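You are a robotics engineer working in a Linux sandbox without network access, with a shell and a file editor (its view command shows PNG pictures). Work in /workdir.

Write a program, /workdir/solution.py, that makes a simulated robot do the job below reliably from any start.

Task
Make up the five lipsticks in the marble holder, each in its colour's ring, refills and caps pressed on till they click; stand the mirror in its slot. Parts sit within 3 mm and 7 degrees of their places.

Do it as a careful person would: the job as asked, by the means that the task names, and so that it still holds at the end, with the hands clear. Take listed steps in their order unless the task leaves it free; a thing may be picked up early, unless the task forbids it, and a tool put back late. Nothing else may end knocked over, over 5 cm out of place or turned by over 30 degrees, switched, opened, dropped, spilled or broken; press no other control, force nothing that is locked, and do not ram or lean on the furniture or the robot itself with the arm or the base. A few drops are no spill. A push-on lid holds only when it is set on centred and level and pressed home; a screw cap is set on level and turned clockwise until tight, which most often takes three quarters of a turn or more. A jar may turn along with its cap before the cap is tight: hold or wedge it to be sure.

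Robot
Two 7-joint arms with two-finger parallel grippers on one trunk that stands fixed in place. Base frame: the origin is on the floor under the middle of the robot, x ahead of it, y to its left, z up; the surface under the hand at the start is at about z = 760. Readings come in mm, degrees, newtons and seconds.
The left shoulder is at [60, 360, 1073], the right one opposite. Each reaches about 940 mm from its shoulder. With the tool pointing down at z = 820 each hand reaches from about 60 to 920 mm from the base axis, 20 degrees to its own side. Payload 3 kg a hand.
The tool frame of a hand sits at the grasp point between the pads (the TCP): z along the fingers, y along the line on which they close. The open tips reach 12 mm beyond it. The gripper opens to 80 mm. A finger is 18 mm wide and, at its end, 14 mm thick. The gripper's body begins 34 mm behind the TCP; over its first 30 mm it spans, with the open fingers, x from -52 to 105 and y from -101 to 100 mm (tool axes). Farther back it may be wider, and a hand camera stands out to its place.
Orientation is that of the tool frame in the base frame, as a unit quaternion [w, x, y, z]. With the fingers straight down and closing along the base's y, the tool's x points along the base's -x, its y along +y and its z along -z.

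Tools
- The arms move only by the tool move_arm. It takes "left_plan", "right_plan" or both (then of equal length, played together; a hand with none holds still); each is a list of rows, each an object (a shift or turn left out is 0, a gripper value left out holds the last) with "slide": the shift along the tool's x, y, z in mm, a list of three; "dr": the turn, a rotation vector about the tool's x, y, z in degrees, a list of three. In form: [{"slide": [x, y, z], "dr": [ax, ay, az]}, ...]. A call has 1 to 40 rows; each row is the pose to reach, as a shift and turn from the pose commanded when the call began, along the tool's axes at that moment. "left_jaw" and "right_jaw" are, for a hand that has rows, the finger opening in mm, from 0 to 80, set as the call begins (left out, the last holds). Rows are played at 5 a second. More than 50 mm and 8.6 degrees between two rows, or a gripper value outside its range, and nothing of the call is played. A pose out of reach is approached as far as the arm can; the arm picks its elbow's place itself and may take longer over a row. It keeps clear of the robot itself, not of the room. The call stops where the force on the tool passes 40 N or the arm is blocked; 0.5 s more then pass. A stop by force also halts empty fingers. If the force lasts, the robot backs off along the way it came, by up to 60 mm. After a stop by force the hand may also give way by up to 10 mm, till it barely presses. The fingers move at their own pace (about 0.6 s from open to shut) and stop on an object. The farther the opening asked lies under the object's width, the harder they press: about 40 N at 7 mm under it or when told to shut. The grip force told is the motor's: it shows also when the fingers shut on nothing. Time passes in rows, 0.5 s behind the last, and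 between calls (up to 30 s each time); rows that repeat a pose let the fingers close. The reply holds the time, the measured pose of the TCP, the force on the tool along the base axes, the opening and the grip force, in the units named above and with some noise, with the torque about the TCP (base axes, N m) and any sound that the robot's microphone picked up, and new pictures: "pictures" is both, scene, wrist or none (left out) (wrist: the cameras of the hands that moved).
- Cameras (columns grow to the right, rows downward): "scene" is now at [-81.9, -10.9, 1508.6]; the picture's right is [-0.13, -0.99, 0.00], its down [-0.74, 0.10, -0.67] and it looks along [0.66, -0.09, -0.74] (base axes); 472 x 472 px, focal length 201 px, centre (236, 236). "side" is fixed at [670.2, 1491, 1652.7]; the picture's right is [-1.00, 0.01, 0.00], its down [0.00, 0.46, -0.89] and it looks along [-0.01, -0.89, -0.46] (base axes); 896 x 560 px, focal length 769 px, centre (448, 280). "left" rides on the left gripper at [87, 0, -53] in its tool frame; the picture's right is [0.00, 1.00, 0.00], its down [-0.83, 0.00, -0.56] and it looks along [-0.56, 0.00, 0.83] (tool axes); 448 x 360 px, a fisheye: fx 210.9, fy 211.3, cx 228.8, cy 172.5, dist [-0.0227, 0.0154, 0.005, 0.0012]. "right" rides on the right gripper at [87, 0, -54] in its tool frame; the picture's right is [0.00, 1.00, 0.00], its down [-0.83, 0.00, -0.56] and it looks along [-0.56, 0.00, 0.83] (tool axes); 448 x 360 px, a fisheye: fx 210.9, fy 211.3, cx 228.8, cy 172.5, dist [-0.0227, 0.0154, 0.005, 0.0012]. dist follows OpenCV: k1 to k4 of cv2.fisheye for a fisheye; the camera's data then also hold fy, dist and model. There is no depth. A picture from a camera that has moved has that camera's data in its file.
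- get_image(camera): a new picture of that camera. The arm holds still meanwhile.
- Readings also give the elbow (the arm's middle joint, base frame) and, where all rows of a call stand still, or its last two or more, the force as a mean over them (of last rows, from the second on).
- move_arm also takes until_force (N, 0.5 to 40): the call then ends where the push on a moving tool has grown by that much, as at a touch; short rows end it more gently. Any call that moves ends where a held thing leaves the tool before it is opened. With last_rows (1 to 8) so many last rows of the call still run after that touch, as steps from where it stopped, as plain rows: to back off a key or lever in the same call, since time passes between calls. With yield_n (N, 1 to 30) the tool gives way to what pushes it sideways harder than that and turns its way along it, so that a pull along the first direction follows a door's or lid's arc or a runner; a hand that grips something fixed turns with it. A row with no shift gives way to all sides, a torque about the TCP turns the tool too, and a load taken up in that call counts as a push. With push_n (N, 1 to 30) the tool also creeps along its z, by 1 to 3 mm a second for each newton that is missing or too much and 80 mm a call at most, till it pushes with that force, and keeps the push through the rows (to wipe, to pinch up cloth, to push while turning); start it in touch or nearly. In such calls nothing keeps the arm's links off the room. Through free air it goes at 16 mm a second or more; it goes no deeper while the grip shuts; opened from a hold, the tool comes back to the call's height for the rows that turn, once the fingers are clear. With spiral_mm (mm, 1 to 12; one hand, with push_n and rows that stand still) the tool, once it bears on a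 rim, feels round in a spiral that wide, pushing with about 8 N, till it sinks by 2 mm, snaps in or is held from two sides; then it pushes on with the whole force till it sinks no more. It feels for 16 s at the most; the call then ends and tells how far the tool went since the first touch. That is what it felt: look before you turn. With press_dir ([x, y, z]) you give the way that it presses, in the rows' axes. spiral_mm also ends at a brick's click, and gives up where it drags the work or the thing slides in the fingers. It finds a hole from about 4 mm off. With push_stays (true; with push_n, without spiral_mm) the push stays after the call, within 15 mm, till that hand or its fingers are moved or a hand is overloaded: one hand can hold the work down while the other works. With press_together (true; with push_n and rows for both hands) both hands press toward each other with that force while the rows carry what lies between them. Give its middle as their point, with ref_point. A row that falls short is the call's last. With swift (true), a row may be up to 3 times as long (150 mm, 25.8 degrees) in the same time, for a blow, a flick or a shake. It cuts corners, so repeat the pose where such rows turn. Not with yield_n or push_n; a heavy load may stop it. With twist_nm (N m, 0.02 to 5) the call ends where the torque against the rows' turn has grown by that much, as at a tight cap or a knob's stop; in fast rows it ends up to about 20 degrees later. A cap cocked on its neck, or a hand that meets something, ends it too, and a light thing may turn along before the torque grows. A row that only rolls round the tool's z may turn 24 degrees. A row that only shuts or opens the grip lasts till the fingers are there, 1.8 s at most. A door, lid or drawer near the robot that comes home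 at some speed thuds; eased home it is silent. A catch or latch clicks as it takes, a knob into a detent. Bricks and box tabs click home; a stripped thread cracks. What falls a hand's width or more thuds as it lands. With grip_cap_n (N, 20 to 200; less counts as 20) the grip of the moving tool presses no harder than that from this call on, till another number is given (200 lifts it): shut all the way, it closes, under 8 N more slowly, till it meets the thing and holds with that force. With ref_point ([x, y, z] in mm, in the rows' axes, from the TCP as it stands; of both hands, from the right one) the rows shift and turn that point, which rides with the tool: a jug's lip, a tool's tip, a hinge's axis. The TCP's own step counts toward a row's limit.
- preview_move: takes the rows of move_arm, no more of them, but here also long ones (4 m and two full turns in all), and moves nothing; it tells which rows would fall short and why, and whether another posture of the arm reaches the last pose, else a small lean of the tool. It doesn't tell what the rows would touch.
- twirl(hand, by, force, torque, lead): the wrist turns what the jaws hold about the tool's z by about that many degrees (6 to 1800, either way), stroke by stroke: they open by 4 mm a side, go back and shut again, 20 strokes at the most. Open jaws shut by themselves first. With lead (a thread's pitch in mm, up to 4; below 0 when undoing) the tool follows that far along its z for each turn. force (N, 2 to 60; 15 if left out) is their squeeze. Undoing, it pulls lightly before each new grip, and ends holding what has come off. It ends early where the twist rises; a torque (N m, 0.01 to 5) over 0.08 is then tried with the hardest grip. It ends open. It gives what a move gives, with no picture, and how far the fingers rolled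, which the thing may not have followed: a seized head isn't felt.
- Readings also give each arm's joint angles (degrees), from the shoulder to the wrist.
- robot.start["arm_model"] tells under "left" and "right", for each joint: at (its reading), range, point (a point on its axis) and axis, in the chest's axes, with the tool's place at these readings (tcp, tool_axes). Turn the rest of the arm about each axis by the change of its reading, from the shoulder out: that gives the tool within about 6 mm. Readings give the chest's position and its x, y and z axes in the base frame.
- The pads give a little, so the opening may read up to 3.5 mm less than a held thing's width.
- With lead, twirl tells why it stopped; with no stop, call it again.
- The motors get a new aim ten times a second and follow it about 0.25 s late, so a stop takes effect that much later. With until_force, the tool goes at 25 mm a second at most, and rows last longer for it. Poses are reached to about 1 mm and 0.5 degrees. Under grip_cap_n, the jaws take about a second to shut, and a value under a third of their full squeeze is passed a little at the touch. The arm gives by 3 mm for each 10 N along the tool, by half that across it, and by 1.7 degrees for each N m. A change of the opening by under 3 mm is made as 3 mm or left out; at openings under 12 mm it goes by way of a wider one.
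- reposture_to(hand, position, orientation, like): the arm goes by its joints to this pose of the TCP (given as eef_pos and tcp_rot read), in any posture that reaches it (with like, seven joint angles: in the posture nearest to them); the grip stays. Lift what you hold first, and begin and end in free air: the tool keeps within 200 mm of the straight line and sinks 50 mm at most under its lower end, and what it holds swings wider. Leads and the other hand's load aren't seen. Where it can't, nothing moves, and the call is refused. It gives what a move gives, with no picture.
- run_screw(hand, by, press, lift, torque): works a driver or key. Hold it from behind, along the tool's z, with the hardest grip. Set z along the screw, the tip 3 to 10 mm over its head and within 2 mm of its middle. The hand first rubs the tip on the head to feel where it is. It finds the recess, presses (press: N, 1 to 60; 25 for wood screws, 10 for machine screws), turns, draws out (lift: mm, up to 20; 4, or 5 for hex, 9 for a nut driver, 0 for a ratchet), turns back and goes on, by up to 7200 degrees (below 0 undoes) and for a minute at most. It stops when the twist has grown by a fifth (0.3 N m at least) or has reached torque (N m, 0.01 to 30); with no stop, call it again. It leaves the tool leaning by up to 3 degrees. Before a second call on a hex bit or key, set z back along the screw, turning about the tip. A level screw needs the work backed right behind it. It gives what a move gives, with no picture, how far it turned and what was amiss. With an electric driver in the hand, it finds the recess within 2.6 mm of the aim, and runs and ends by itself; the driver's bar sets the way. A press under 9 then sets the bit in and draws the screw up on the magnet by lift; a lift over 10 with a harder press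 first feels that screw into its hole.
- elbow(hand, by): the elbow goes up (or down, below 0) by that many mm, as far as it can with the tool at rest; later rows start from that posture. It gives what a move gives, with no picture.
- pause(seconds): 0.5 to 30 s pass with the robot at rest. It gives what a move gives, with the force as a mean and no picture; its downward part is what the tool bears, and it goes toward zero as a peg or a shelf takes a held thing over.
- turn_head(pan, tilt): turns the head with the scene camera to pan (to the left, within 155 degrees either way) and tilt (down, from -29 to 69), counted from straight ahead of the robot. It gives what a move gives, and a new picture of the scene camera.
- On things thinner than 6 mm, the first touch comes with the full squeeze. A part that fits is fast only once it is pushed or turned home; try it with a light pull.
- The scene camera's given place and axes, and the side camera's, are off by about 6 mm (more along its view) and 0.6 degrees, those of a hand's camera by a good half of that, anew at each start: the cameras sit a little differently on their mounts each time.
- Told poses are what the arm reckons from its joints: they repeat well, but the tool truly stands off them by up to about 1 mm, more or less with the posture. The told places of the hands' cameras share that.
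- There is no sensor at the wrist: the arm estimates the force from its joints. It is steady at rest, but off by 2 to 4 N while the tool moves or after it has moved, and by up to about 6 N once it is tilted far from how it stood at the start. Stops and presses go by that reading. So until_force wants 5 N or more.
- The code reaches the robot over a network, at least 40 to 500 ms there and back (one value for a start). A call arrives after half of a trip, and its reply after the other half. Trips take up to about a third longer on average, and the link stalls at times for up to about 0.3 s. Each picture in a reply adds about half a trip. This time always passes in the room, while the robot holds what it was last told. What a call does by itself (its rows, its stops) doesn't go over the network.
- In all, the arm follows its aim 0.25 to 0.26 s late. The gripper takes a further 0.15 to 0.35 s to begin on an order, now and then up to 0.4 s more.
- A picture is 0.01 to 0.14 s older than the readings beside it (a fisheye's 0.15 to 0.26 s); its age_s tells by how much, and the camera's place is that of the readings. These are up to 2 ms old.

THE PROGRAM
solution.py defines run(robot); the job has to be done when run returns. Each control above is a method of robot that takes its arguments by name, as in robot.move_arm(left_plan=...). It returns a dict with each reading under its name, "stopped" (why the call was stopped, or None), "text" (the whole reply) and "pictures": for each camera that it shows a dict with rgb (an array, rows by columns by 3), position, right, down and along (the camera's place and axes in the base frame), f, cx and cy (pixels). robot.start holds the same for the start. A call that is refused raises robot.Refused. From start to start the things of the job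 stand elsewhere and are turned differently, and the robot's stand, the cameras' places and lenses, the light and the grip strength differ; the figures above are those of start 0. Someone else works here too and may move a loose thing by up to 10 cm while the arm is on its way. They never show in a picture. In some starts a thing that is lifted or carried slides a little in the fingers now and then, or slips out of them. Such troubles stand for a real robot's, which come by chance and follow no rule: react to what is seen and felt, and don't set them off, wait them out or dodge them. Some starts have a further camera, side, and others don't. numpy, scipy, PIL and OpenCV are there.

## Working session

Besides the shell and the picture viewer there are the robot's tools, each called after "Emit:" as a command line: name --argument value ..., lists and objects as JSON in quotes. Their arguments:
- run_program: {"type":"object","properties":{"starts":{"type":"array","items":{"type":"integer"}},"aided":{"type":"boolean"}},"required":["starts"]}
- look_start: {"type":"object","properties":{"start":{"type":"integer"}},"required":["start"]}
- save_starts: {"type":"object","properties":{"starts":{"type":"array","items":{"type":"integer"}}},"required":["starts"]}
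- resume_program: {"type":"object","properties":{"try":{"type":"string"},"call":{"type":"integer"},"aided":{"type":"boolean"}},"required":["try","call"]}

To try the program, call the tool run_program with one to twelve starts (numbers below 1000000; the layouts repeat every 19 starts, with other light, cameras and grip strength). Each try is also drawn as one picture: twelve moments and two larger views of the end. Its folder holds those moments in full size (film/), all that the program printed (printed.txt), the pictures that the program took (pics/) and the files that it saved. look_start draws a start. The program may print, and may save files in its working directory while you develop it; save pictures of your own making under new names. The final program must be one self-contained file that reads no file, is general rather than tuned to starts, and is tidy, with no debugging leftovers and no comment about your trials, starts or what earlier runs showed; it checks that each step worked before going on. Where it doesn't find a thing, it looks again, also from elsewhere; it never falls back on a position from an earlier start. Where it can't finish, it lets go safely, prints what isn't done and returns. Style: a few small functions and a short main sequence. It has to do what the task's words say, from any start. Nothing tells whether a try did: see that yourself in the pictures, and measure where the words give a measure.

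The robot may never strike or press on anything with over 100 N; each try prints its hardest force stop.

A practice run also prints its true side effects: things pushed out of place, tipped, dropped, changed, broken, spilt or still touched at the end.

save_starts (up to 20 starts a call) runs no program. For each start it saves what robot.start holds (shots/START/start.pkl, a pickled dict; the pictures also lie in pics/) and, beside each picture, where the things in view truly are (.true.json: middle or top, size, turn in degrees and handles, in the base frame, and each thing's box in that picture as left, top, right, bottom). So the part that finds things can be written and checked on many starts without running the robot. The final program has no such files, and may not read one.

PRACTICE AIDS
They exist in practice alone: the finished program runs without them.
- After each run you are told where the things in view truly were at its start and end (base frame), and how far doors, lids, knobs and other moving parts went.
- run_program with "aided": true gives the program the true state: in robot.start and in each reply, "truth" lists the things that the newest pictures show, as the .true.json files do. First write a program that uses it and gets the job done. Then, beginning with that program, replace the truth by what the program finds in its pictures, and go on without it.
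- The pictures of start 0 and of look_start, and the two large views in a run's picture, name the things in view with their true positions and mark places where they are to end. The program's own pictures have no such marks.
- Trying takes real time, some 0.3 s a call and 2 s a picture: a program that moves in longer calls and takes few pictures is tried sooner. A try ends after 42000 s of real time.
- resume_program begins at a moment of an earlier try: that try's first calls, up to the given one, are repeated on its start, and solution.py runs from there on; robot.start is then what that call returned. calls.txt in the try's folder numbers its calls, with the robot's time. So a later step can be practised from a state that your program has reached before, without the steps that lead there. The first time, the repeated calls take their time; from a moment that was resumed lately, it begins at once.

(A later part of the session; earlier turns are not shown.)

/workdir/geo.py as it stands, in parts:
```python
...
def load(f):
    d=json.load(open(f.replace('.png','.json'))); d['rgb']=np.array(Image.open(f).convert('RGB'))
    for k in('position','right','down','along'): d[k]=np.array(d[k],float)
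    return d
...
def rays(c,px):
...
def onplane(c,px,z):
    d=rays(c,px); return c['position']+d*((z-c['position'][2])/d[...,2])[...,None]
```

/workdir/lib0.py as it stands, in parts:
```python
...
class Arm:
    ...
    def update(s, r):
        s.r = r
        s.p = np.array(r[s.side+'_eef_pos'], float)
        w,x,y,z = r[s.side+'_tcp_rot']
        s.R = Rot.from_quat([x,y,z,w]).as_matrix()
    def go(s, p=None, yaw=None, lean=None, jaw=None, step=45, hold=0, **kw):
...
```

View /workdir/v/a.png

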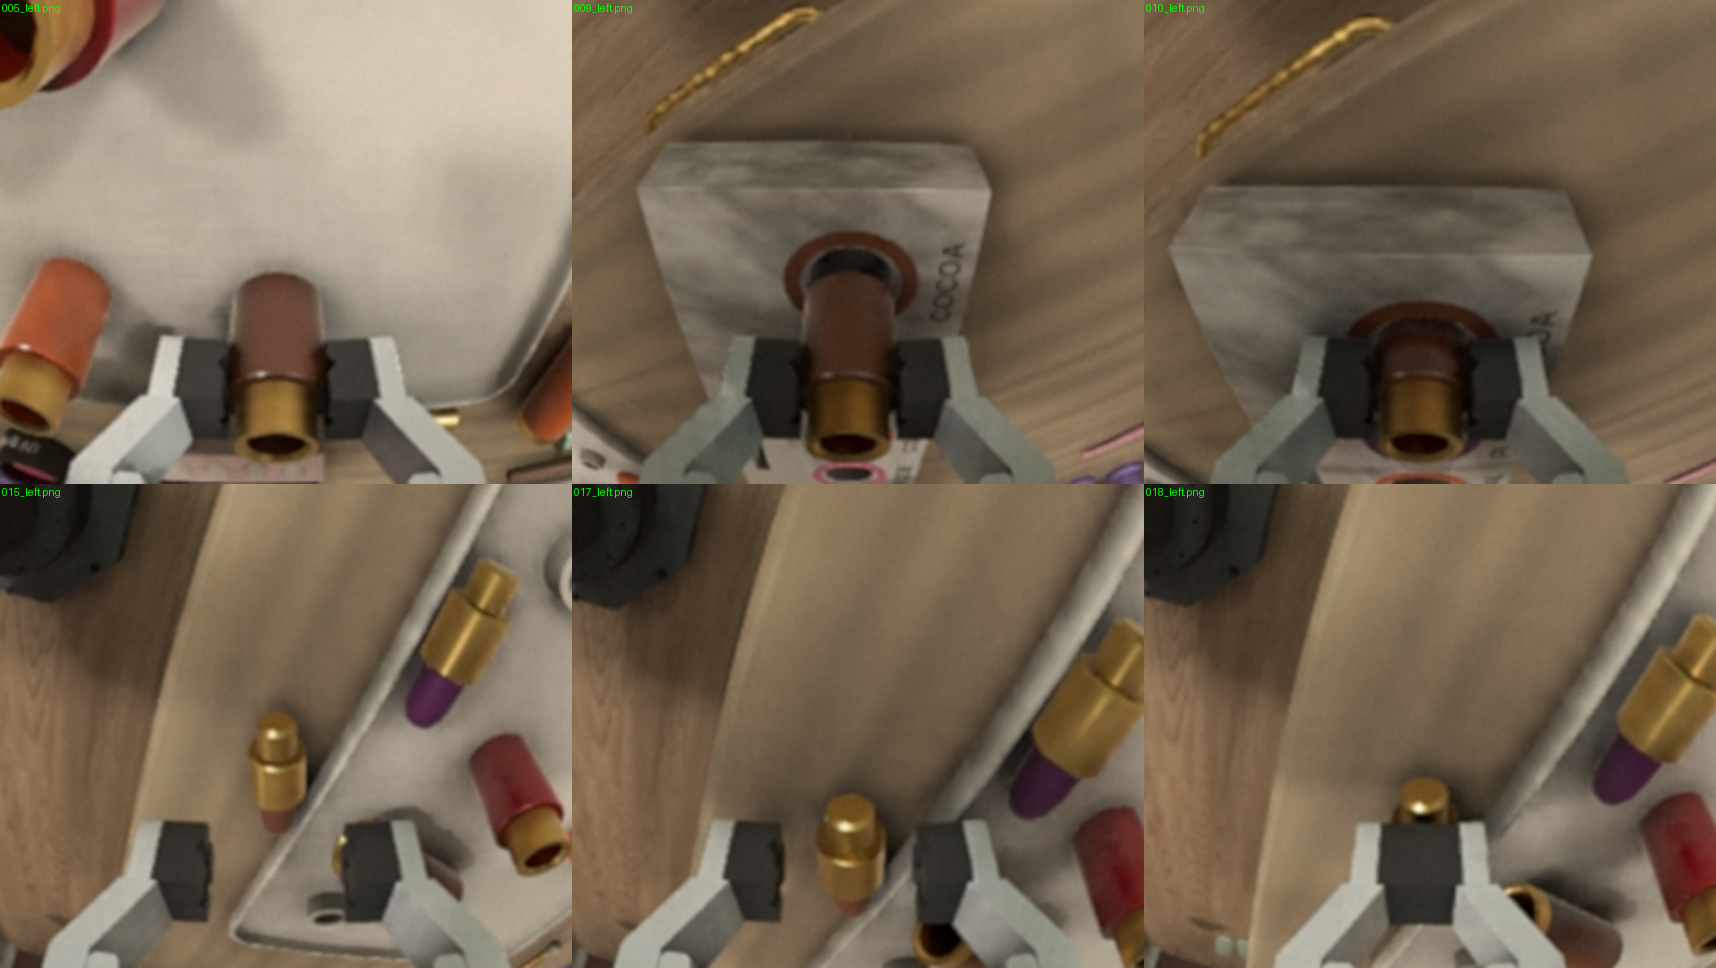

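```bash
cd /workdir && python3 -c "
from geo import *
c=load('shots/1/pics/000_side.png')
f=lambda x,y:[330+x/3,140+y/3]
bl=onplane(c,[f(415,630)],760)[0]; br=onplane(c,[f(985,1290)],760)[0]; print(bl,br,np.linalg.norm(bl-br))
e=(br-bl)/np.linalg.norm(br-bl)
for p,b in((f(737,60),bl),(f(1580,422),br)):
    d=rays(c,p); t=((b-c['position'])@e)/(d@e); q=c['position']+t*d; print(q,np.linalg.norm(q-b))
"
cat > solution.py <<'E'
import sys; sys.path.insert(0,'/workdir')
from lib0 import *
import json
W=dict(pictures='wrist')
def run(robot):
    L,Rr=Arm(robot,'left'),Arm(robot,'right')
    T={t['name']:t for t in robot.start['truth']}
    for r in (robot.get_image(camera='side'),robot.get_image(camera='scene')):
        T.update({t['name']:t for t in r['truth']})
    h=np.array(T['lipstick holder']['centre']); h[2]=0
    out={'truth':T,'views':[]}
    def look(A,tag,*a,**k):
        r=A.go(*a,**k,**W); out['views'].append(dict(r['pictures'][A.side],tag=tag,side=A.side,tcp=A.p,R=A.R,opening=r[A.side+'_opening']))
    for A in(L,Rr): A.go(h+[0,A.s*300,1070])
    for A in(L,Rr):
        look(A,'cal',h+[0,0,990],0)
        look(A,'cal',h+[0,0,890],A.s*-130)
        look(A,'cal',h+[0,0,890],A.s*-50)
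        look(A,'cal',h+[0,0,890],A.s*30)
        A.go(h+[0,0,990],0)
        for x,y,z in[(110,130,1000),(-40,130,980),(-40,280,980),(110,280,1000),(110,430,1070),(-40,430,1070)]:
            look(A,'survey',h+[x,A.s*y,z],0)
    pickle.dump(out,open('data.pkl','wb'))
E
```

```text
[ 414.05406915 -406.73694836  760.        ] [ 427.96359591 -827.48543136  760.        ] 420.97833777979366
[ 569.15730037 -401.60938966 1021.98604388] 304.49957533702053
[ 584.92281857 -822.29651543 1014.90084312] 299.3953277043877
```

Emit:
run_program --starts '[0,1,2,3,4,5,6,7,8,9]' --aided true

```text
start 0: the program ran to its end; ended at 63 s after 26 calls; force stops 0; side effects: none; picture: runs/007_start0/film.png
truly, at the start (base frame, mm): lipstick holder middle [543.0, -139.0, 773.0], turned 148.0 degrees; red lipstick case middle [525.0, 207.0, 785.0], turned -147.0 degrees; pink lipstick case middle [666.0, -489.0, 780.0], turned -96.0 degrees; orange lipstick case middle [600.0, 182.0, 785.0], turned -158.0 degrees; purple lipstick case middle [511.0, -524.0, 785.0], turned 88.0 degrees; brown lipstick case middle [603.0, 236.0, 785.0], turned 25.0 degrees; two-sided mirror middle [596.0, -426.0, 807.0], turned -96.0 degrees; red lipstick refill middle [482.0, -519.0, 773.0], turned 40.0 degrees; pink lipstick refill middle [662.0, 277.0, 768.0], turned -9.0 degrees; orange lipstick refill middle [588.0, -322.0, 773.0], turned -61.0 degrees; purple lipstick refill middle [485.0, 238.0, 773.0], turned 2.0 degrees; brown lipstick refill middle [460.0, 178.0, 768.0], turned -159.0 degrees; red lipstick cap middle [579.0, 391.0, 771.0], turned -163.0 degrees; pink lipstick cap middle [479.0, -373.0, 776.0], turned 63.0 degrees; orange lipstick cap middle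 [649.0, 343.0, 771.0], turned 86.0 degrees; purple lipstick cap middle [584.0, -498.0, 776.0], turned -125.0 degrees
truly, at the end (base frame, mm): lipstick holder middle [543.0, -139.0, 773.0], turned 148.0 degrees; red lipstick case middle [525.0, 207.0, 785.0], turned -147.0 degrees; pink lipstick case middle [666.0, -489.0, 780.0], turned -96.0 degrees; orange lipstick case middle [600.0, 182.0, 785.0], turned -158.0 degrees; purple lipstick case middle [511.0, -524.0, 785.0], turned 88.0 degrees; brown lipstick case middle [603.0, 236.0, 785.0], turned 25.0 degrees; two-sided mirror middle [596.0, -426.0, 807.0], turned -96.0 degrees; red lipstick refill middle [482.0, -519.0, 773.0], turned 40.0 degrees; pink lipstick refill middle [662.0, 277.0, 768.0], turned -9.0 degrees; orange lipstick refill middle [588.0, -322.0, 773.0], turned -61.0 degrees; purple lipstick refill middle [485.0, 238.0, 773.0], turned 2.0 degrees; brown lipstick refill middle [460.0, 178.0, 768.0], turned -159.0 degrees; red lipstick cap middle [579.0, 391.0, 771.0], turned -163.0 degrees; pink lipstick cap middle [479.0, -373.0, 776.0], turned 63.0 degrees; orange lipstick cap middle [649.0, 343.0, 771.0], turned 86.0 degrees; purple lipstick cap middle [584.0, -498.0, 776.0], turned -125.0 degrees

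start 1: the program ran to its end; ended at 54 s after 26 calls; force stops 0; side effects: none; picture: runs/007_start1/film.png
truly, at the start (base frame, mm): lipstick holder middle [531.0, 23.0, 773.0], turned -91.0 degrees; red lipstick case middle [479.0, 478.0, 780.0], turned -147.0 degrees; pink lipstick case middle [492.0, -275.0, 785.0], turned -90.0 degrees; orange lipstick case middle [562.0, 322.0, 785.0], turned -132.0 degrees; purple lipstick case middle [615.0, -273.0, 780.0], turned 121.0 degrees; brown lipstick case middle [514.0, 427.0, 785.0], turned -82.0 degrees; two-sided mirror middle [547.0, -275.0, 807.0], turned -90.0 degrees; red lipstick refill middle [559.0, -169.0, 773.0], turned 159.0 degrees; pink lipstick refill middle [408.0, 236.0, 768.0], turned -174.0 degrees; orange lipstick refill middle [525.0, -382.0, 773.0], turned 84.0 degrees; purple lipstick refill middle [405.0, 469.0, 768.0], turned -124.0 degrees; brown lipstick refill middle [525.0, 196.0, 768.0], turned -90.0 degrees; red lipstick cap middle [459.0, 382.0, 776.0], turned 105.0 degrees; pink lipstick cap middle [425.0, -369.0, 776.0], turned 83.0 degrees; orange lipstick cap middle [584.0, 398.0, 776.0], turned 87.0 degrees; purple lipstick cap middle [444.0, -275.0, 776.0], turned -26.0 degrees
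truly, at the end (base frame, mm): lipstick holder middle [531.0, 23.0, 773.0], turned -91.0 degrees; red lipstick case middle [479.0, 478.0, 780.0], turned -147.0 degrees; pink lipstick case middle [492.0, -275.0, 785.0], turned -90.0 degrees; orange lipstick case middle [562.0, 322.0, 785.0], turned -132.0 degrees; purple lipstick case middle [615.0, -273.0, 780.0], turned 121.0 degrees; brown lipstick case middle [514.0, 427.0, 785.0], turned -82.0 degrees; two-sided mirror middle [547.0, -275.0, 807.0], turned -90.0 degrees; red lipstick refill middle [559.0, -169.0, 773.0], turned 159.0 degrees; pink lipstick refill middle [408.0, 236.0, 768.0], turned -174.0 degrees; orange lipstick refill middle [525.0, -382.0, 773.0], turned 84.0 degrees; purple lipstick refill middle [405.0, 469.0, 768.0], turned -124.0 degrees; brown lipstick refill middle [525.0, 196.0, 768.0], turned -90.0 degrees; red lipstick cap middle [459.0, 382.0, 776.0], turned 105.0 degrees; pink lipstick cap middle [425.0, -369.0, 776.0], turned 83.0 degrees; orange lipstick cap middle [584.0, 398.0, 776.0], turned 87.0 degrees; purple lipstick cap middle [444.0, -275.0, 776.0], turned -26.0 degrees

start 2: the program ran to its end; ended at 57 s after 26 calls; force stops 0; side effects: none; picture: runs/007_start2/film.png
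truly, at the start (base frame, mm): lipstick holder middle [507.0, 46.0, 773.0], turned 164.0 degrees; red lipstick case middle [473.0, 158.0, 780.0], turned -27.0 degrees; pink lipstick case middle [410.0, -280.0, 780.0], turned -167.0 degrees; orange lipstick case middle [464.0, 351.0, 785.0], turned -172.0 degrees; purple lipstick case middle [501.0, -318.0, 785.0], turned 138.0 degrees; brown lipstick case middle [475.0, 302.0, 785.0], turned 40.0 degrees; two-sided mirror middle [568.0, -330.0, 807.0], turned -90.0 degrees; red lipstick refill middle [630.0, -208.0, 768.0], turned -35.0 degrees; pink lipstick refill middle [408.0, 402.0, 768.0], turned -114.0 degrees; orange lipstick refill middle [513.0, -364.0, 773.0], turned 95.0 degrees; purple lipstick refill middle [565.0, 378.0, 773.0], turned 130.0 degrees; brown lipstick refill middle [553.0, 159.0, 768.0], turned -10.0 degrees; red lipstick cap middle [515.0, 363.0, 776.0], turned -119.0 degrees; pink lipstick cap middle [465.0, -437.0, 776.0], turned -6.0 degrees; orange lipstick cap middle [401.0, 244.0, 771.0], turned 75.0 degrees; purple lipstick cap middle [448.0, -328.0, 776.0], turned -109.0 degrees
truly, at the end (base frame, mm): lipstick holder middle [507.0, 46.0, 773.0], turned 164.0 degrees; red lipstick case middle [473.0, 158.0, 780.0], turned -27.0 degrees; pink lipstick case middle [410.0, -280.0, 780.0], turned -167.0 degrees; orange lipstick case middle [464.0, 351.0, 785.0], turned -172.0 degrees; purple lipstick case middle [501.0, -318.0, 785.0], turned 138.0 degrees; brown lipstick case middle [475.0, 302.0, 785.0], turned 40.0 degrees; two-sided mirror middle [568.0, -330.0, 807.0], turned -90.0 degrees; red lipstick refill middle [630.0, -208.0, 768.0], turned -35.0 degrees; pink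 lipstick refill middle [408.0, 402.0, 768.0], turned -114.0 degrees; orange lipstick refill middle [513.0, -364.0, 773.0], turned 95.0 degrees; purple lipstick refill middle [565.0, 378.0, 773.0], turned 130.0 degrees; brown lipstick refill middle [553.0, 159.0, 768.0], turned -10.0 degrees; red lipstick cap middle [515.0, 363.0, 776.0], turned -119.0 degrees; pink lipstick cap middle [465.0, -437.0, 776.0], turned -6.0 degrees; orange lipstick cap middle [401.0, 244.0, 771.0], turned 75.0 degrees; purple lipstick cap middle [448.0, -328.0, 776.0], turned -109.0 degrees

start 3: the program ran to its end; ended at 52 s after 26 calls; force stops 0; side effects: none; picture: runs/007_start3/film.png
truly, at the start (base frame, mm): lipstick holder middle [482.0, -136.0, 773.0], turned 111.0 degrees; red lipstick case middle [574.0, 216.0, 785.0], turned -14.0 degrees; pink lipstick case middle [409.0, -527.0, 780.0], turned 139.0 degrees; orange lipstick case middle [515.0, 211.0, 785.0], turned -77.0 degrees; purple lipstick case middle [556.0, -540.0, 785.0], turned -90.0 degrees; brown lipstick case middle [495.0, 82.0, 785.0], turned 38.0 degrees; two-sided mirror middle [568.0, -430.0, 807.0], turned -90.0 degrees; red lipstick refill middle [541.0, -294.0, 768.0], turned -88.0 degrees; pink lipstick refill middle [582.0, 373.0, 768.0], turned 150.0 degrees; orange lipstick refill middle [456.0, -381.0, 773.0], turned 58.0 degrees; purple lipstick refill middle [409.0, 52.0, 768.0], turned 176.0 degrees; brown lipstick refill middle [408.0, 150.0, 768.0], turned -100.0 degrees; red lipstick cap middle [453.0, 241.0, 776.0], turned 137.0 degrees; pink lipstick cap middle [540.0, -382.0, 776.0], turned -92.0 degrees; orange lipstick cap middle [419.0, 328.0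, 771.0], turned 16.0 degrees; purple lipstick cap middle [467.0, -425.0, 776.0], turned -52.0 degrees
truly, at the end (base frame, mm): lipstick holder middle [482.0, -136.0, 773.0], turned 111.0 degrees; red lipstick case middle [574.0, 216.0, 785.0], turned -14.0 degrees; pink lipstick case middle [409.0, -527.0, 780.0], turned 139.0 degrees; orange lipstick case middle [515.0, 211.0, 785.0], turned -77.0 degrees; purple lipstick case middle [556.0, -540.0, 785.0], turned -90.0 degrees; brown lipstick case middle [495.0, 82.0, 785.0], turned 38.0 degrees; two-sided mirror middle [568.0, -430.0, 807.0], turned -90.0 degrees; red lipstick refill middle [541.0, -294.0, 768.0], turned -88.0 degrees; pink lipstick refill middle [582.0, 373.0, 768.0], turned 150.0 degrees; orange lipstick refill middle [456.0, -381.0, 773.0], turned 58.0 degrees; purple lipstick refill middle [409.0, 52.0, 768.0], turned 176.0 degrees; brown lipstick refill middle [408.0, 150.0, 768.0], turned -100.0 degrees; red lipstick cap middle [453.0, 241.0, 776.0], turned 137.0 degrees; pink lipstick cap middle [540.0, -382.0, 776.0], turned -92.0 degrees; orange lipstick cap middle [419.0, 328.0, 771.0], turned 16.0 degrees; purple lipstick cap middle [467.0, -425.0, 776.0], turned -52.0 degrees

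start 4: the program ran to its end; ended at 57 s after 26 calls; force stops 0; side effects: none; picture: runs/007_start4/film.png
truly, at the start (base frame, mm): lipstick holder middle [588.0, -66.0, 773.0], turned 86.0 degrees; red lipstick case middle [596.0, 339.0, 785.0], turned -166.0 degrees; pink lipstick case middle [717.0, -247.0, 780.0], turned -1.0 degrees; orange lipstick case middle [650.0, 263.0, 785.0], turned 61.0 degrees; purple lipstick case middle [554.0, -359.0, 785.0], turned 12.0 degrees; brown lipstick case middle [572.0, 194.0, 785.0], turned 21.0 degrees; two-sided mirror middle [668.0, -380.0, 807.0], turned -90.0 degrees; red lipstick refill middle [497.0, -393.0, 768.0], turned 135.0 degrees; pink lipstick refill middle [511.0, 178.0, 768.0], turned -103.0 degrees; orange lipstick refill middle [498.0, -487.0, 768.0], turned 89.0 degrees; purple lipstick refill middle [653.0, 375.0, 768.0], turned 0.0 degrees; brown lipstick refill middle [737.0, 355.0, 768.0], turned -66.0 degrees; red lipstick cap middle [615.0, 198.0, 776.0], turned 162.0 degrees; pink lipstick cap middle [502.0, -452.0, 771.0], turned -4.0 degrees; orange lipstick cap middle [531.0, 95.0, 771.0], turned 167.0 degrees; purple lipstick cap middle [728.0, -425.0, 771.0], turned -95.0 degrees
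truly, at the end (base frame, mm): lipstick holder middle [588.0, -66.0, 773.0], turned 86.0 degrees; red lipstick case middle [596.0, 339.0, 785.0], turned -166.0 degrees; pink lipstick case middle [717.0, -247.0, 780.0], turned -1.0 degrees; orange lipstick case middle [650.0, 263.0, 785.0], turned 61.0 degrees; purple lipstick case middle [554.0, -359.0, 785.0], turned 12.0 degrees; brown lipstick case middle [572.0, 194.0, 785.0], turned 21.0 degrees; two-sided mirror middle [668.0, -380.0, 807.0], turned -90.0 degrees; red lipstick refill middle [497.0, -393.0, 768.0], turned 135.0 degrees; pink lipstick refill middle [511.0, 178.0, 768.0], turned -103.0 degrees; orange lipstick refill middle [498.0, -487.0, 768.0], turned 89.0 degrees; purple lipstick refill middle [653.0, 375.0, 768.0], turned 0.0 degrees; brown lipstick refill middle [737.0, 355.0, 768.0], turned -66.0 degrees; red lipstick cap middle [615.0, 198.0, 776.0], turned 162.0 degrees; pink lipstick cap middle [502.0, -452.0, 771.0], turned -4.0 degrees; orange lipstick cap middle [531.0, 95.0, 771.0], turned 167.0 degrees; purple lipstick cap middle [728.0, -425.0, 771.0], turned -95.0 degrees

start 5: the program ran to its end; ended at 53 s after 26 calls; force stops 0; side effects: none; picture: runs/007_start5/film.png
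truly, at the start (base frame, mm): lipstick holder middle [460.0, -14.0, 773.0], turned 16.0 degrees; red lipstick case middle [467.0, 193.0, 785.0], turned -123.0 degrees; pink lipstick case middle [477.0, -241.0, 780.0], turned -162.0 degrees; orange lipstick case middle [416.0, 271.0, 785.0], turned 141.0 degrees; purple lipstick case middle [427.0, -285.0, 785.0], turned -84.0 degrees; brown lipstick case middle [459.0, 376.0, 780.0], turned 29.0 degrees; two-sided mirror middle [518.0, -380.0, 807.0], turned -90.0 degrees; red lipstick refill middle [433.0, -338.0, 773.0], turned 20.0 degrees; pink lipstick refill middle [499.0, 113.0, 773.0], turned 50.0 degrees; orange lipstick refill middle [399.0, -333.0, 773.0], turned -54.0 degrees; purple lipstick refill middle [570.0, 268.0, 768.0], turned -1.0 degrees; brown lipstick refill middle [427.0, 132.0, 773.0], turned 130.0 degrees; red lipstick cap middle [510.0, 291.0, 792.0], turned -90.0 degrees; pink lipstick cap middle [520.0, -454.0, 776.0], turned 135.0 degrees; orange lipstick cap middle [508.0, 148.0, 776.0], turned -161.0 degrees; purple lipstick cap middle [582.0, -457.0, 771.0], turned 83.0 degrees
truly, at the end (base frame, mm): lipstick holder middle [460.0, -14.0, 773.0], turned 16.0 degrees; red lipstick case middle [467.0, 193.0, 785.0], turned -123.0 degrees; pink lipstick case middle [477.0, -241.0, 780.0], turned -162.0 degrees; orange lipstick case middle [416.0, 271.0, 785.0], turned 141.0 degrees; purple lipstick case middle [427.0, -285.0, 785.0], turned -84.0 degrees; brown lipstick case middle [459.0, 376.0, 780.0], turned 29.0 degrees; two-sided mirror middle [518.0, -380.0, 807.0], turned -90.0 degrees; red lipstick refill middle [433.0, -338.0, 773.0], turned 20.0 degrees; pink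 lipstick refill middle [499.0, 113.0, 773.0], turned 50.0 degrees; orange lipstick refill middle [399.0, -333.0, 773.0], turned -54.0 degrees; purple lipstick refill middle [570.0, 268.0, 768.0], turned -1.0 degrees; brown lipstick refill middle [427.0, 132.0, 773.0], turned 130.0 degrees; red lipstick cap middle [510.0, 291.0, 792.0], turned -90.0 degrees; pink lipstick cap middle [520.0, -454.0, 776.0], turned 135.0 degrees; orange lipstick cap middle [508.0, 148.0, 776.0], turned -161.0 degrees; purple lipstick cap middle [582.0, -457.0, 771.0], turned 83.0 degrees

start 6: the program ran to its end; ended at 60 s after 26 calls; force stops 0; side effects: none; picture: runs/007_start6/film.png
truly, at the start (base frame, mm): lipstick holder middle [584.0, -103.0, 773.0], turned -73.0 degrees; red lipstick case middle [659.0, 330.0, 780.0], turned -137.0 degrees; pink lipstick case middle [643.0, -328.0, 785.0], turned 59.0 degrees; orange lipstick case middle [522.0, 146.0, 785.0], turned 175.0 degrees; purple lipstick case middle [638.0, -475.0, 785.0], turned -28.0 degrees; brown lipstick case middle [513.0, 211.0, 785.0], turned -19.0 degrees; two-sided mirror middle [639.0, -405.0, 807.0], turned -83.0 degrees; red lipstick refill middle [455.0, -508.0, 768.0], turned 163.0 degrees; pink lipstick refill middle [592.0, 69.0, 773.0], turned 51.0 degrees; orange lipstick refill middle [576.0, -304.0, 773.0], turned -83.0 degrees; purple lipstick refill middle [616.0, 211.0, 773.0], turned 44.0 degrees; brown lipstick refill middle [501.0, 57.0, 773.0], turned -89.0 degrees; red lipstick cap middle [666.0, 114.0, 771.0], turned -80.0 degrees; pink lipstick cap middle [520.0, -383.0, 776.0], turned -7.0 degrees; orange lipstick cap middle [563.0, 118.0, 776.0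], turned 136.0 degrees; purple lipstick cap middle [571.0, -409.0, 776.0], turned -62.0 degrees
truly, at the end (base frame, mm): lipstick holder middle [584.0, -103.0, 773.0], turned -73.0 degrees; red lipstick case middle [659.0, 330.0, 780.0], turned -137.0 degrees; pink lipstick case middle [643.0, -328.0, 785.0], turned 59.0 degrees; orange lipstick case middle [522.0, 146.0, 785.0], turned 175.0 degrees; purple lipstick case middle [638.0, -475.0, 785.0], turned -28.0 degrees; brown lipstick case middle [513.0, 211.0, 785.0], turned -19.0 degrees; two-sided mirror middle [639.0, -405.0, 807.0], turned -83.0 degrees; red lipstick refill middle [455.0, -508.0, 768.0], turned 163.0 degrees; pink lipstick refill middle [592.0, 69.0, 773.0], turned 51.0 degrees; orange lipstick refill middle [576.0, -304.0, 773.0], turned -83.0 degrees; purple lipstick refill middle [616.0, 211.0, 773.0], turned 44.0 degrees; brown lipstick refill middle [501.0, 57.0, 773.0], turned -89.0 degrees; red lipstick cap middle [666.0, 114.0, 771.0], turned -80.0 degrees; pink lipstick cap middle [520.0, -383.0, 776.0], turned -7.0 degrees; orange lipstick cap middle [563.0, 118.0, 776.0], turned 136.0 degrees; purple lipstick cap middle [571.0, -409.0, 776.0], turned -62.0 degrees

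start 7: the program ran to its end; ended at 57 s after 26 calls; force stops 0; side effects: none; picture: runs/007_start7/film.png
truly, at the start (base frame, mm): lipstick holder middle [452.0, 42.0, 773.0], turned -87.0 degrees; red lipstick case middle [401.0, 446.0, 785.0], turned 77.0 degrees; pink lipstick case middle [467.0, -313.0, 785.0], turned 134.0 degrees; orange lipstick case middle [417.0, 307.0, 785.0], turned -171.0 degrees; purple lipstick case middle [501.0, -366.0, 785.0], turned -23.0 degrees; brown lipstick case middle [517.0, 336.0, 785.0], turned -94.0 degrees; two-sided mirror middle [518.0, -280.0, 807.0], turned -90.0 degrees; red lipstick refill middle [510.0, -200.0, 773.0], turned 24.0 degrees; pink lipstick refill middle [541.0, 381.0, 773.0], turned -10.0 degrees; orange lipstick refill middle [413.0, -141.0, 768.0], turned -109.0 degrees; purple lipstick refill middle [433.0, 483.0, 768.0], turned 73.0 degrees; brown lipstick refill middle [493.0, 261.0, 773.0], turned 115.0 degrees; red lipstick cap middle [590.0, 494.0, 771.0], turned 28.0 degrees; pink lipstick cap middle [583.0, -170.0, 771.0], turned 87.0 degrees; orange lipstick cap middle [400.0, 387.0, 776.0], turned -114.0 degrees; purple lipstick cap middle [413.0, -336.0, 776.0], turned -113.0 degrees
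truly, at the end (base frame, mm): lipstick holder middle [452.0, 42.0, 773.0], turned -87.0 degrees; red lipstick case middle [401.0, 446.0, 785.0], turned 77.0 degrees; pink lipstick case middle [467.0, -313.0, 785.0], turned 134.0 degrees; orange lipstick case middle [417.0, 307.0, 785.0], turned -171.0 degrees; purple lipstick case middle [501.0, -366.0, 785.0], turned -23.0 degrees; brown lipstick case middle [517.0, 336.0, 785.0], turned -94.0 degrees; two-sided mirror middle [518.0, -280.0, 807.0], turned -90.0 degrees; red lipstick refill middle [510.0, -200.0, 773.0], turned 24.0 degrees; pink lipstick refill middle [541.0, 381.0, 773.0], turned -10.0 degrees; orange lipstick refill middle [413.0, -141.0, 768.0], turned -109.0 degrees; purple lipstick refill middle [433.0, 483.0, 768.0], turned 73.0 degrees; brown lipstick refill middle [493.0, 261.0, 773.0], turned 115.0 degrees; red lipstick cap middle [590.0, 494.0, 771.0], turned 28.0 degrees; pink lipstick cap middle [583.0, -170.0, 771.0], turned 87.0 degrees; orange lipstick cap middle [400.0, 387.0, 776.0], turned -114.0 degrees; purple lipstick cap middle [413.0, -336.0, 776.0], turned -113.0 degrees

start 8: the program ran to its end; ended at 61 s after 26 calls; force stops 0; side effects: none; picture: runs/007_start8/film.png
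truly, at the start (base frame, mm): lipstick holder middle [485.0, -89.0, 773.0], turned 98.0 degrees; red lipstick case middle [493.0, 326.0, 780.0], turned -133.0 degrees; pink lipstick case middle [546.0, -529.0, 785.0], turned 29.0 degrees; orange lipstick case middle [389.0, 146.0, 785.0], turned -35.0 degrees; purple lipstick case middle [486.0, -406.0, 785.0], turned 89.0 degrees; brown lipstick case middle [389.0, 228.0, 785.0], turned 172.0 degrees; two-sided mirror middle [529.0, -423.0, 807.0], turned -91.0 degrees; red lipstick refill middle [489.0, -443.0, 773.0], turned -22.0 degrees; pink lipstick refill middle [414.0, 276.0, 773.0], turned -35.0 degrees; orange lipstick refill middle [357.0, -524.0, 768.0], turned 83.0 degrees; purple lipstick refill middle [517.0, 82.0, 788.0], turned -47.0 degrees; brown lipstick refill middle [448.0, 131.0, 773.0], turned 31.0 degrees; red lipstick cap middle [436.0, 76.0, 776.0], turned -97.0 degrees; pink lipstick cap middle [459.0, -523.0, 776.0], turned 171.0 degrees; orange lipstick cap middle [486.0, 139.0, 776.0], turned 57.0 degrees; purple lipstick cap middle [458.0, -325.0, 776.0], turned -154.0 degrees
truly, at the end (base frame, mm): lipstick holder middle [485.0, -89.0, 773.0], turned 98.0 degrees; red lipstick case middle [493.0, 326.0, 780.0], turned -133.0 degrees; pink lipstick case middle [546.0, -529.0, 785.0], turned 29.0 degrees; orange lipstick case middle [389.0, 146.0, 785.0], turned -35.0 degrees; purple lipstick case middle [486.0, -406.0, 785.0], turned 89.0 degrees; brown lipstick case middle [389.0, 228.0, 785.0], turned 172.0 degrees; two-sided mirror middle [529.0, -423.0, 807.0], turned -91.0 degrees; red lipstick refill middle [489.0, -443.0, 773.0], turned -22.0 degrees; pink lipstick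 refill middle [414.0, 276.0, 773.0], turned -35.0 degrees; orange lipstick refill middle [357.0, -524.0, 768.0], turned 83.0 degrees; purple lipstick refill middle [517.0, 82.0, 788.0], turned -47.0 degrees; brown lipstick refill middle [448.0, 131.0, 773.0], turned 31.0 degrees; red lipstick cap middle [436.0, 76.0, 776.0], turned -97.0 degrees; pink lipstick cap middle [459.0, -523.0, 776.0], turned 171.0 degrees; orange lipstick cap middle [486.0, 139.0, 776.0], turned 57.0 degrees; purple lipstick cap middle [458.0, -325.0, 776.0], turned -154.0 degrees

start 9: the program ran to its end; ended at 65 s after 26 calls; force stops 0; side effects: none; picture: runs/007_start9/film.png
truly, at the start (base frame, mm): lipstick holder middle [688.0, -59.0, 773.0], turned -78.0 degrees; red lipstick case middle [764.0, 102.0, 780.0], turned 42.0 degrees; pink lipstick case middle [722.0, -311.0, 785.0], turned -1.0 degrees; orange lipstick case middle [695.0, 208.0, 785.0], turned 60.0 degrees; purple lipstick case middle [660.0, -457.0, 785.0], turned -62.0 degrees; brown lipstick case middle [789.0, 322.0, 785.0], turned -33.0 degrees; two-sided mirror middle [773.0, -349.0, 807.0], turned -89.0 degrees; red lipstick refill middle [694.0, -388.0, 773.0], turned 52.0 degrees; pink lipstick refill middle [605.0, 242.0, 768.0], turned 154.0 degrees; orange lipstick refill middle [610.0, -426.0, 768.0], turned 70.0 degrees; purple lipstick refill middle [678.0, 313.0, 773.0], turned -73.0 degrees; brown lipstick refill middle [818.0, 116.0, 768.0], turned 3.0 degrees; red lipstick cap middle [613.0, 384.0, 771.0], turned 86.0 degrees; pink lipstick cap middle [674.0, -250.0, 776.0], turned -18.0 degrees; orange lipstick cap middle [696.0, 264.0, 776.0], turned 9.0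 degrees; purple lipstick cap middle [669.0, -313.0, 776.0], turned -116.0 degrees
truly, at the end (base frame, mm): lipstick holder middle [688.0, -59.0, 773.0], turned -78.0 degrees; red lipstick case middle [764.0, 102.0, 780.0], turned 42.0 degrees; pink lipstick case middle [722.0, -311.0, 785.0], turned -1.0 degrees; orange lipstick case middle [695.0, 208.0, 785.0], turned 60.0 degrees; purple lipstick case middle [660.0, -457.0, 785.0], turned -62.0 degrees; brown lipstick case middle [789.0, 322.0, 785.0], turned -33.0 degrees; two-sided mirror middle [773.0, -349.0, 807.0], turned -89.0 degrees; red lipstick refill middle [694.0, -388.0, 773.0], turned 52.0 degrees; pink lipstick refill middle [605.0, 242.0, 768.0], turned 154.0 degrees; orange lipstick refill middle [610.0, -426.0, 768.0], turned 70.0 degrees; purple lipstick refill middle [678.0, 313.0, 773.0], turned -73.0 degrees; brown lipstick refill middle [818.0, 116.0, 768.0], turned 3.0 degrees; red lipstick cap middle [613.0, 384.0, 771.0], turned 86.0 degrees; pink lipstick cap middle [674.0, -250.0, 776.0], turned -18.0 degrees; orange lipstick cap middle [696.0, 264.0, 776.0], turned 9.0 degrees; purple lipstick cap middle [669.0, -313.0, 776.0], turned -116.0 degrees
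```

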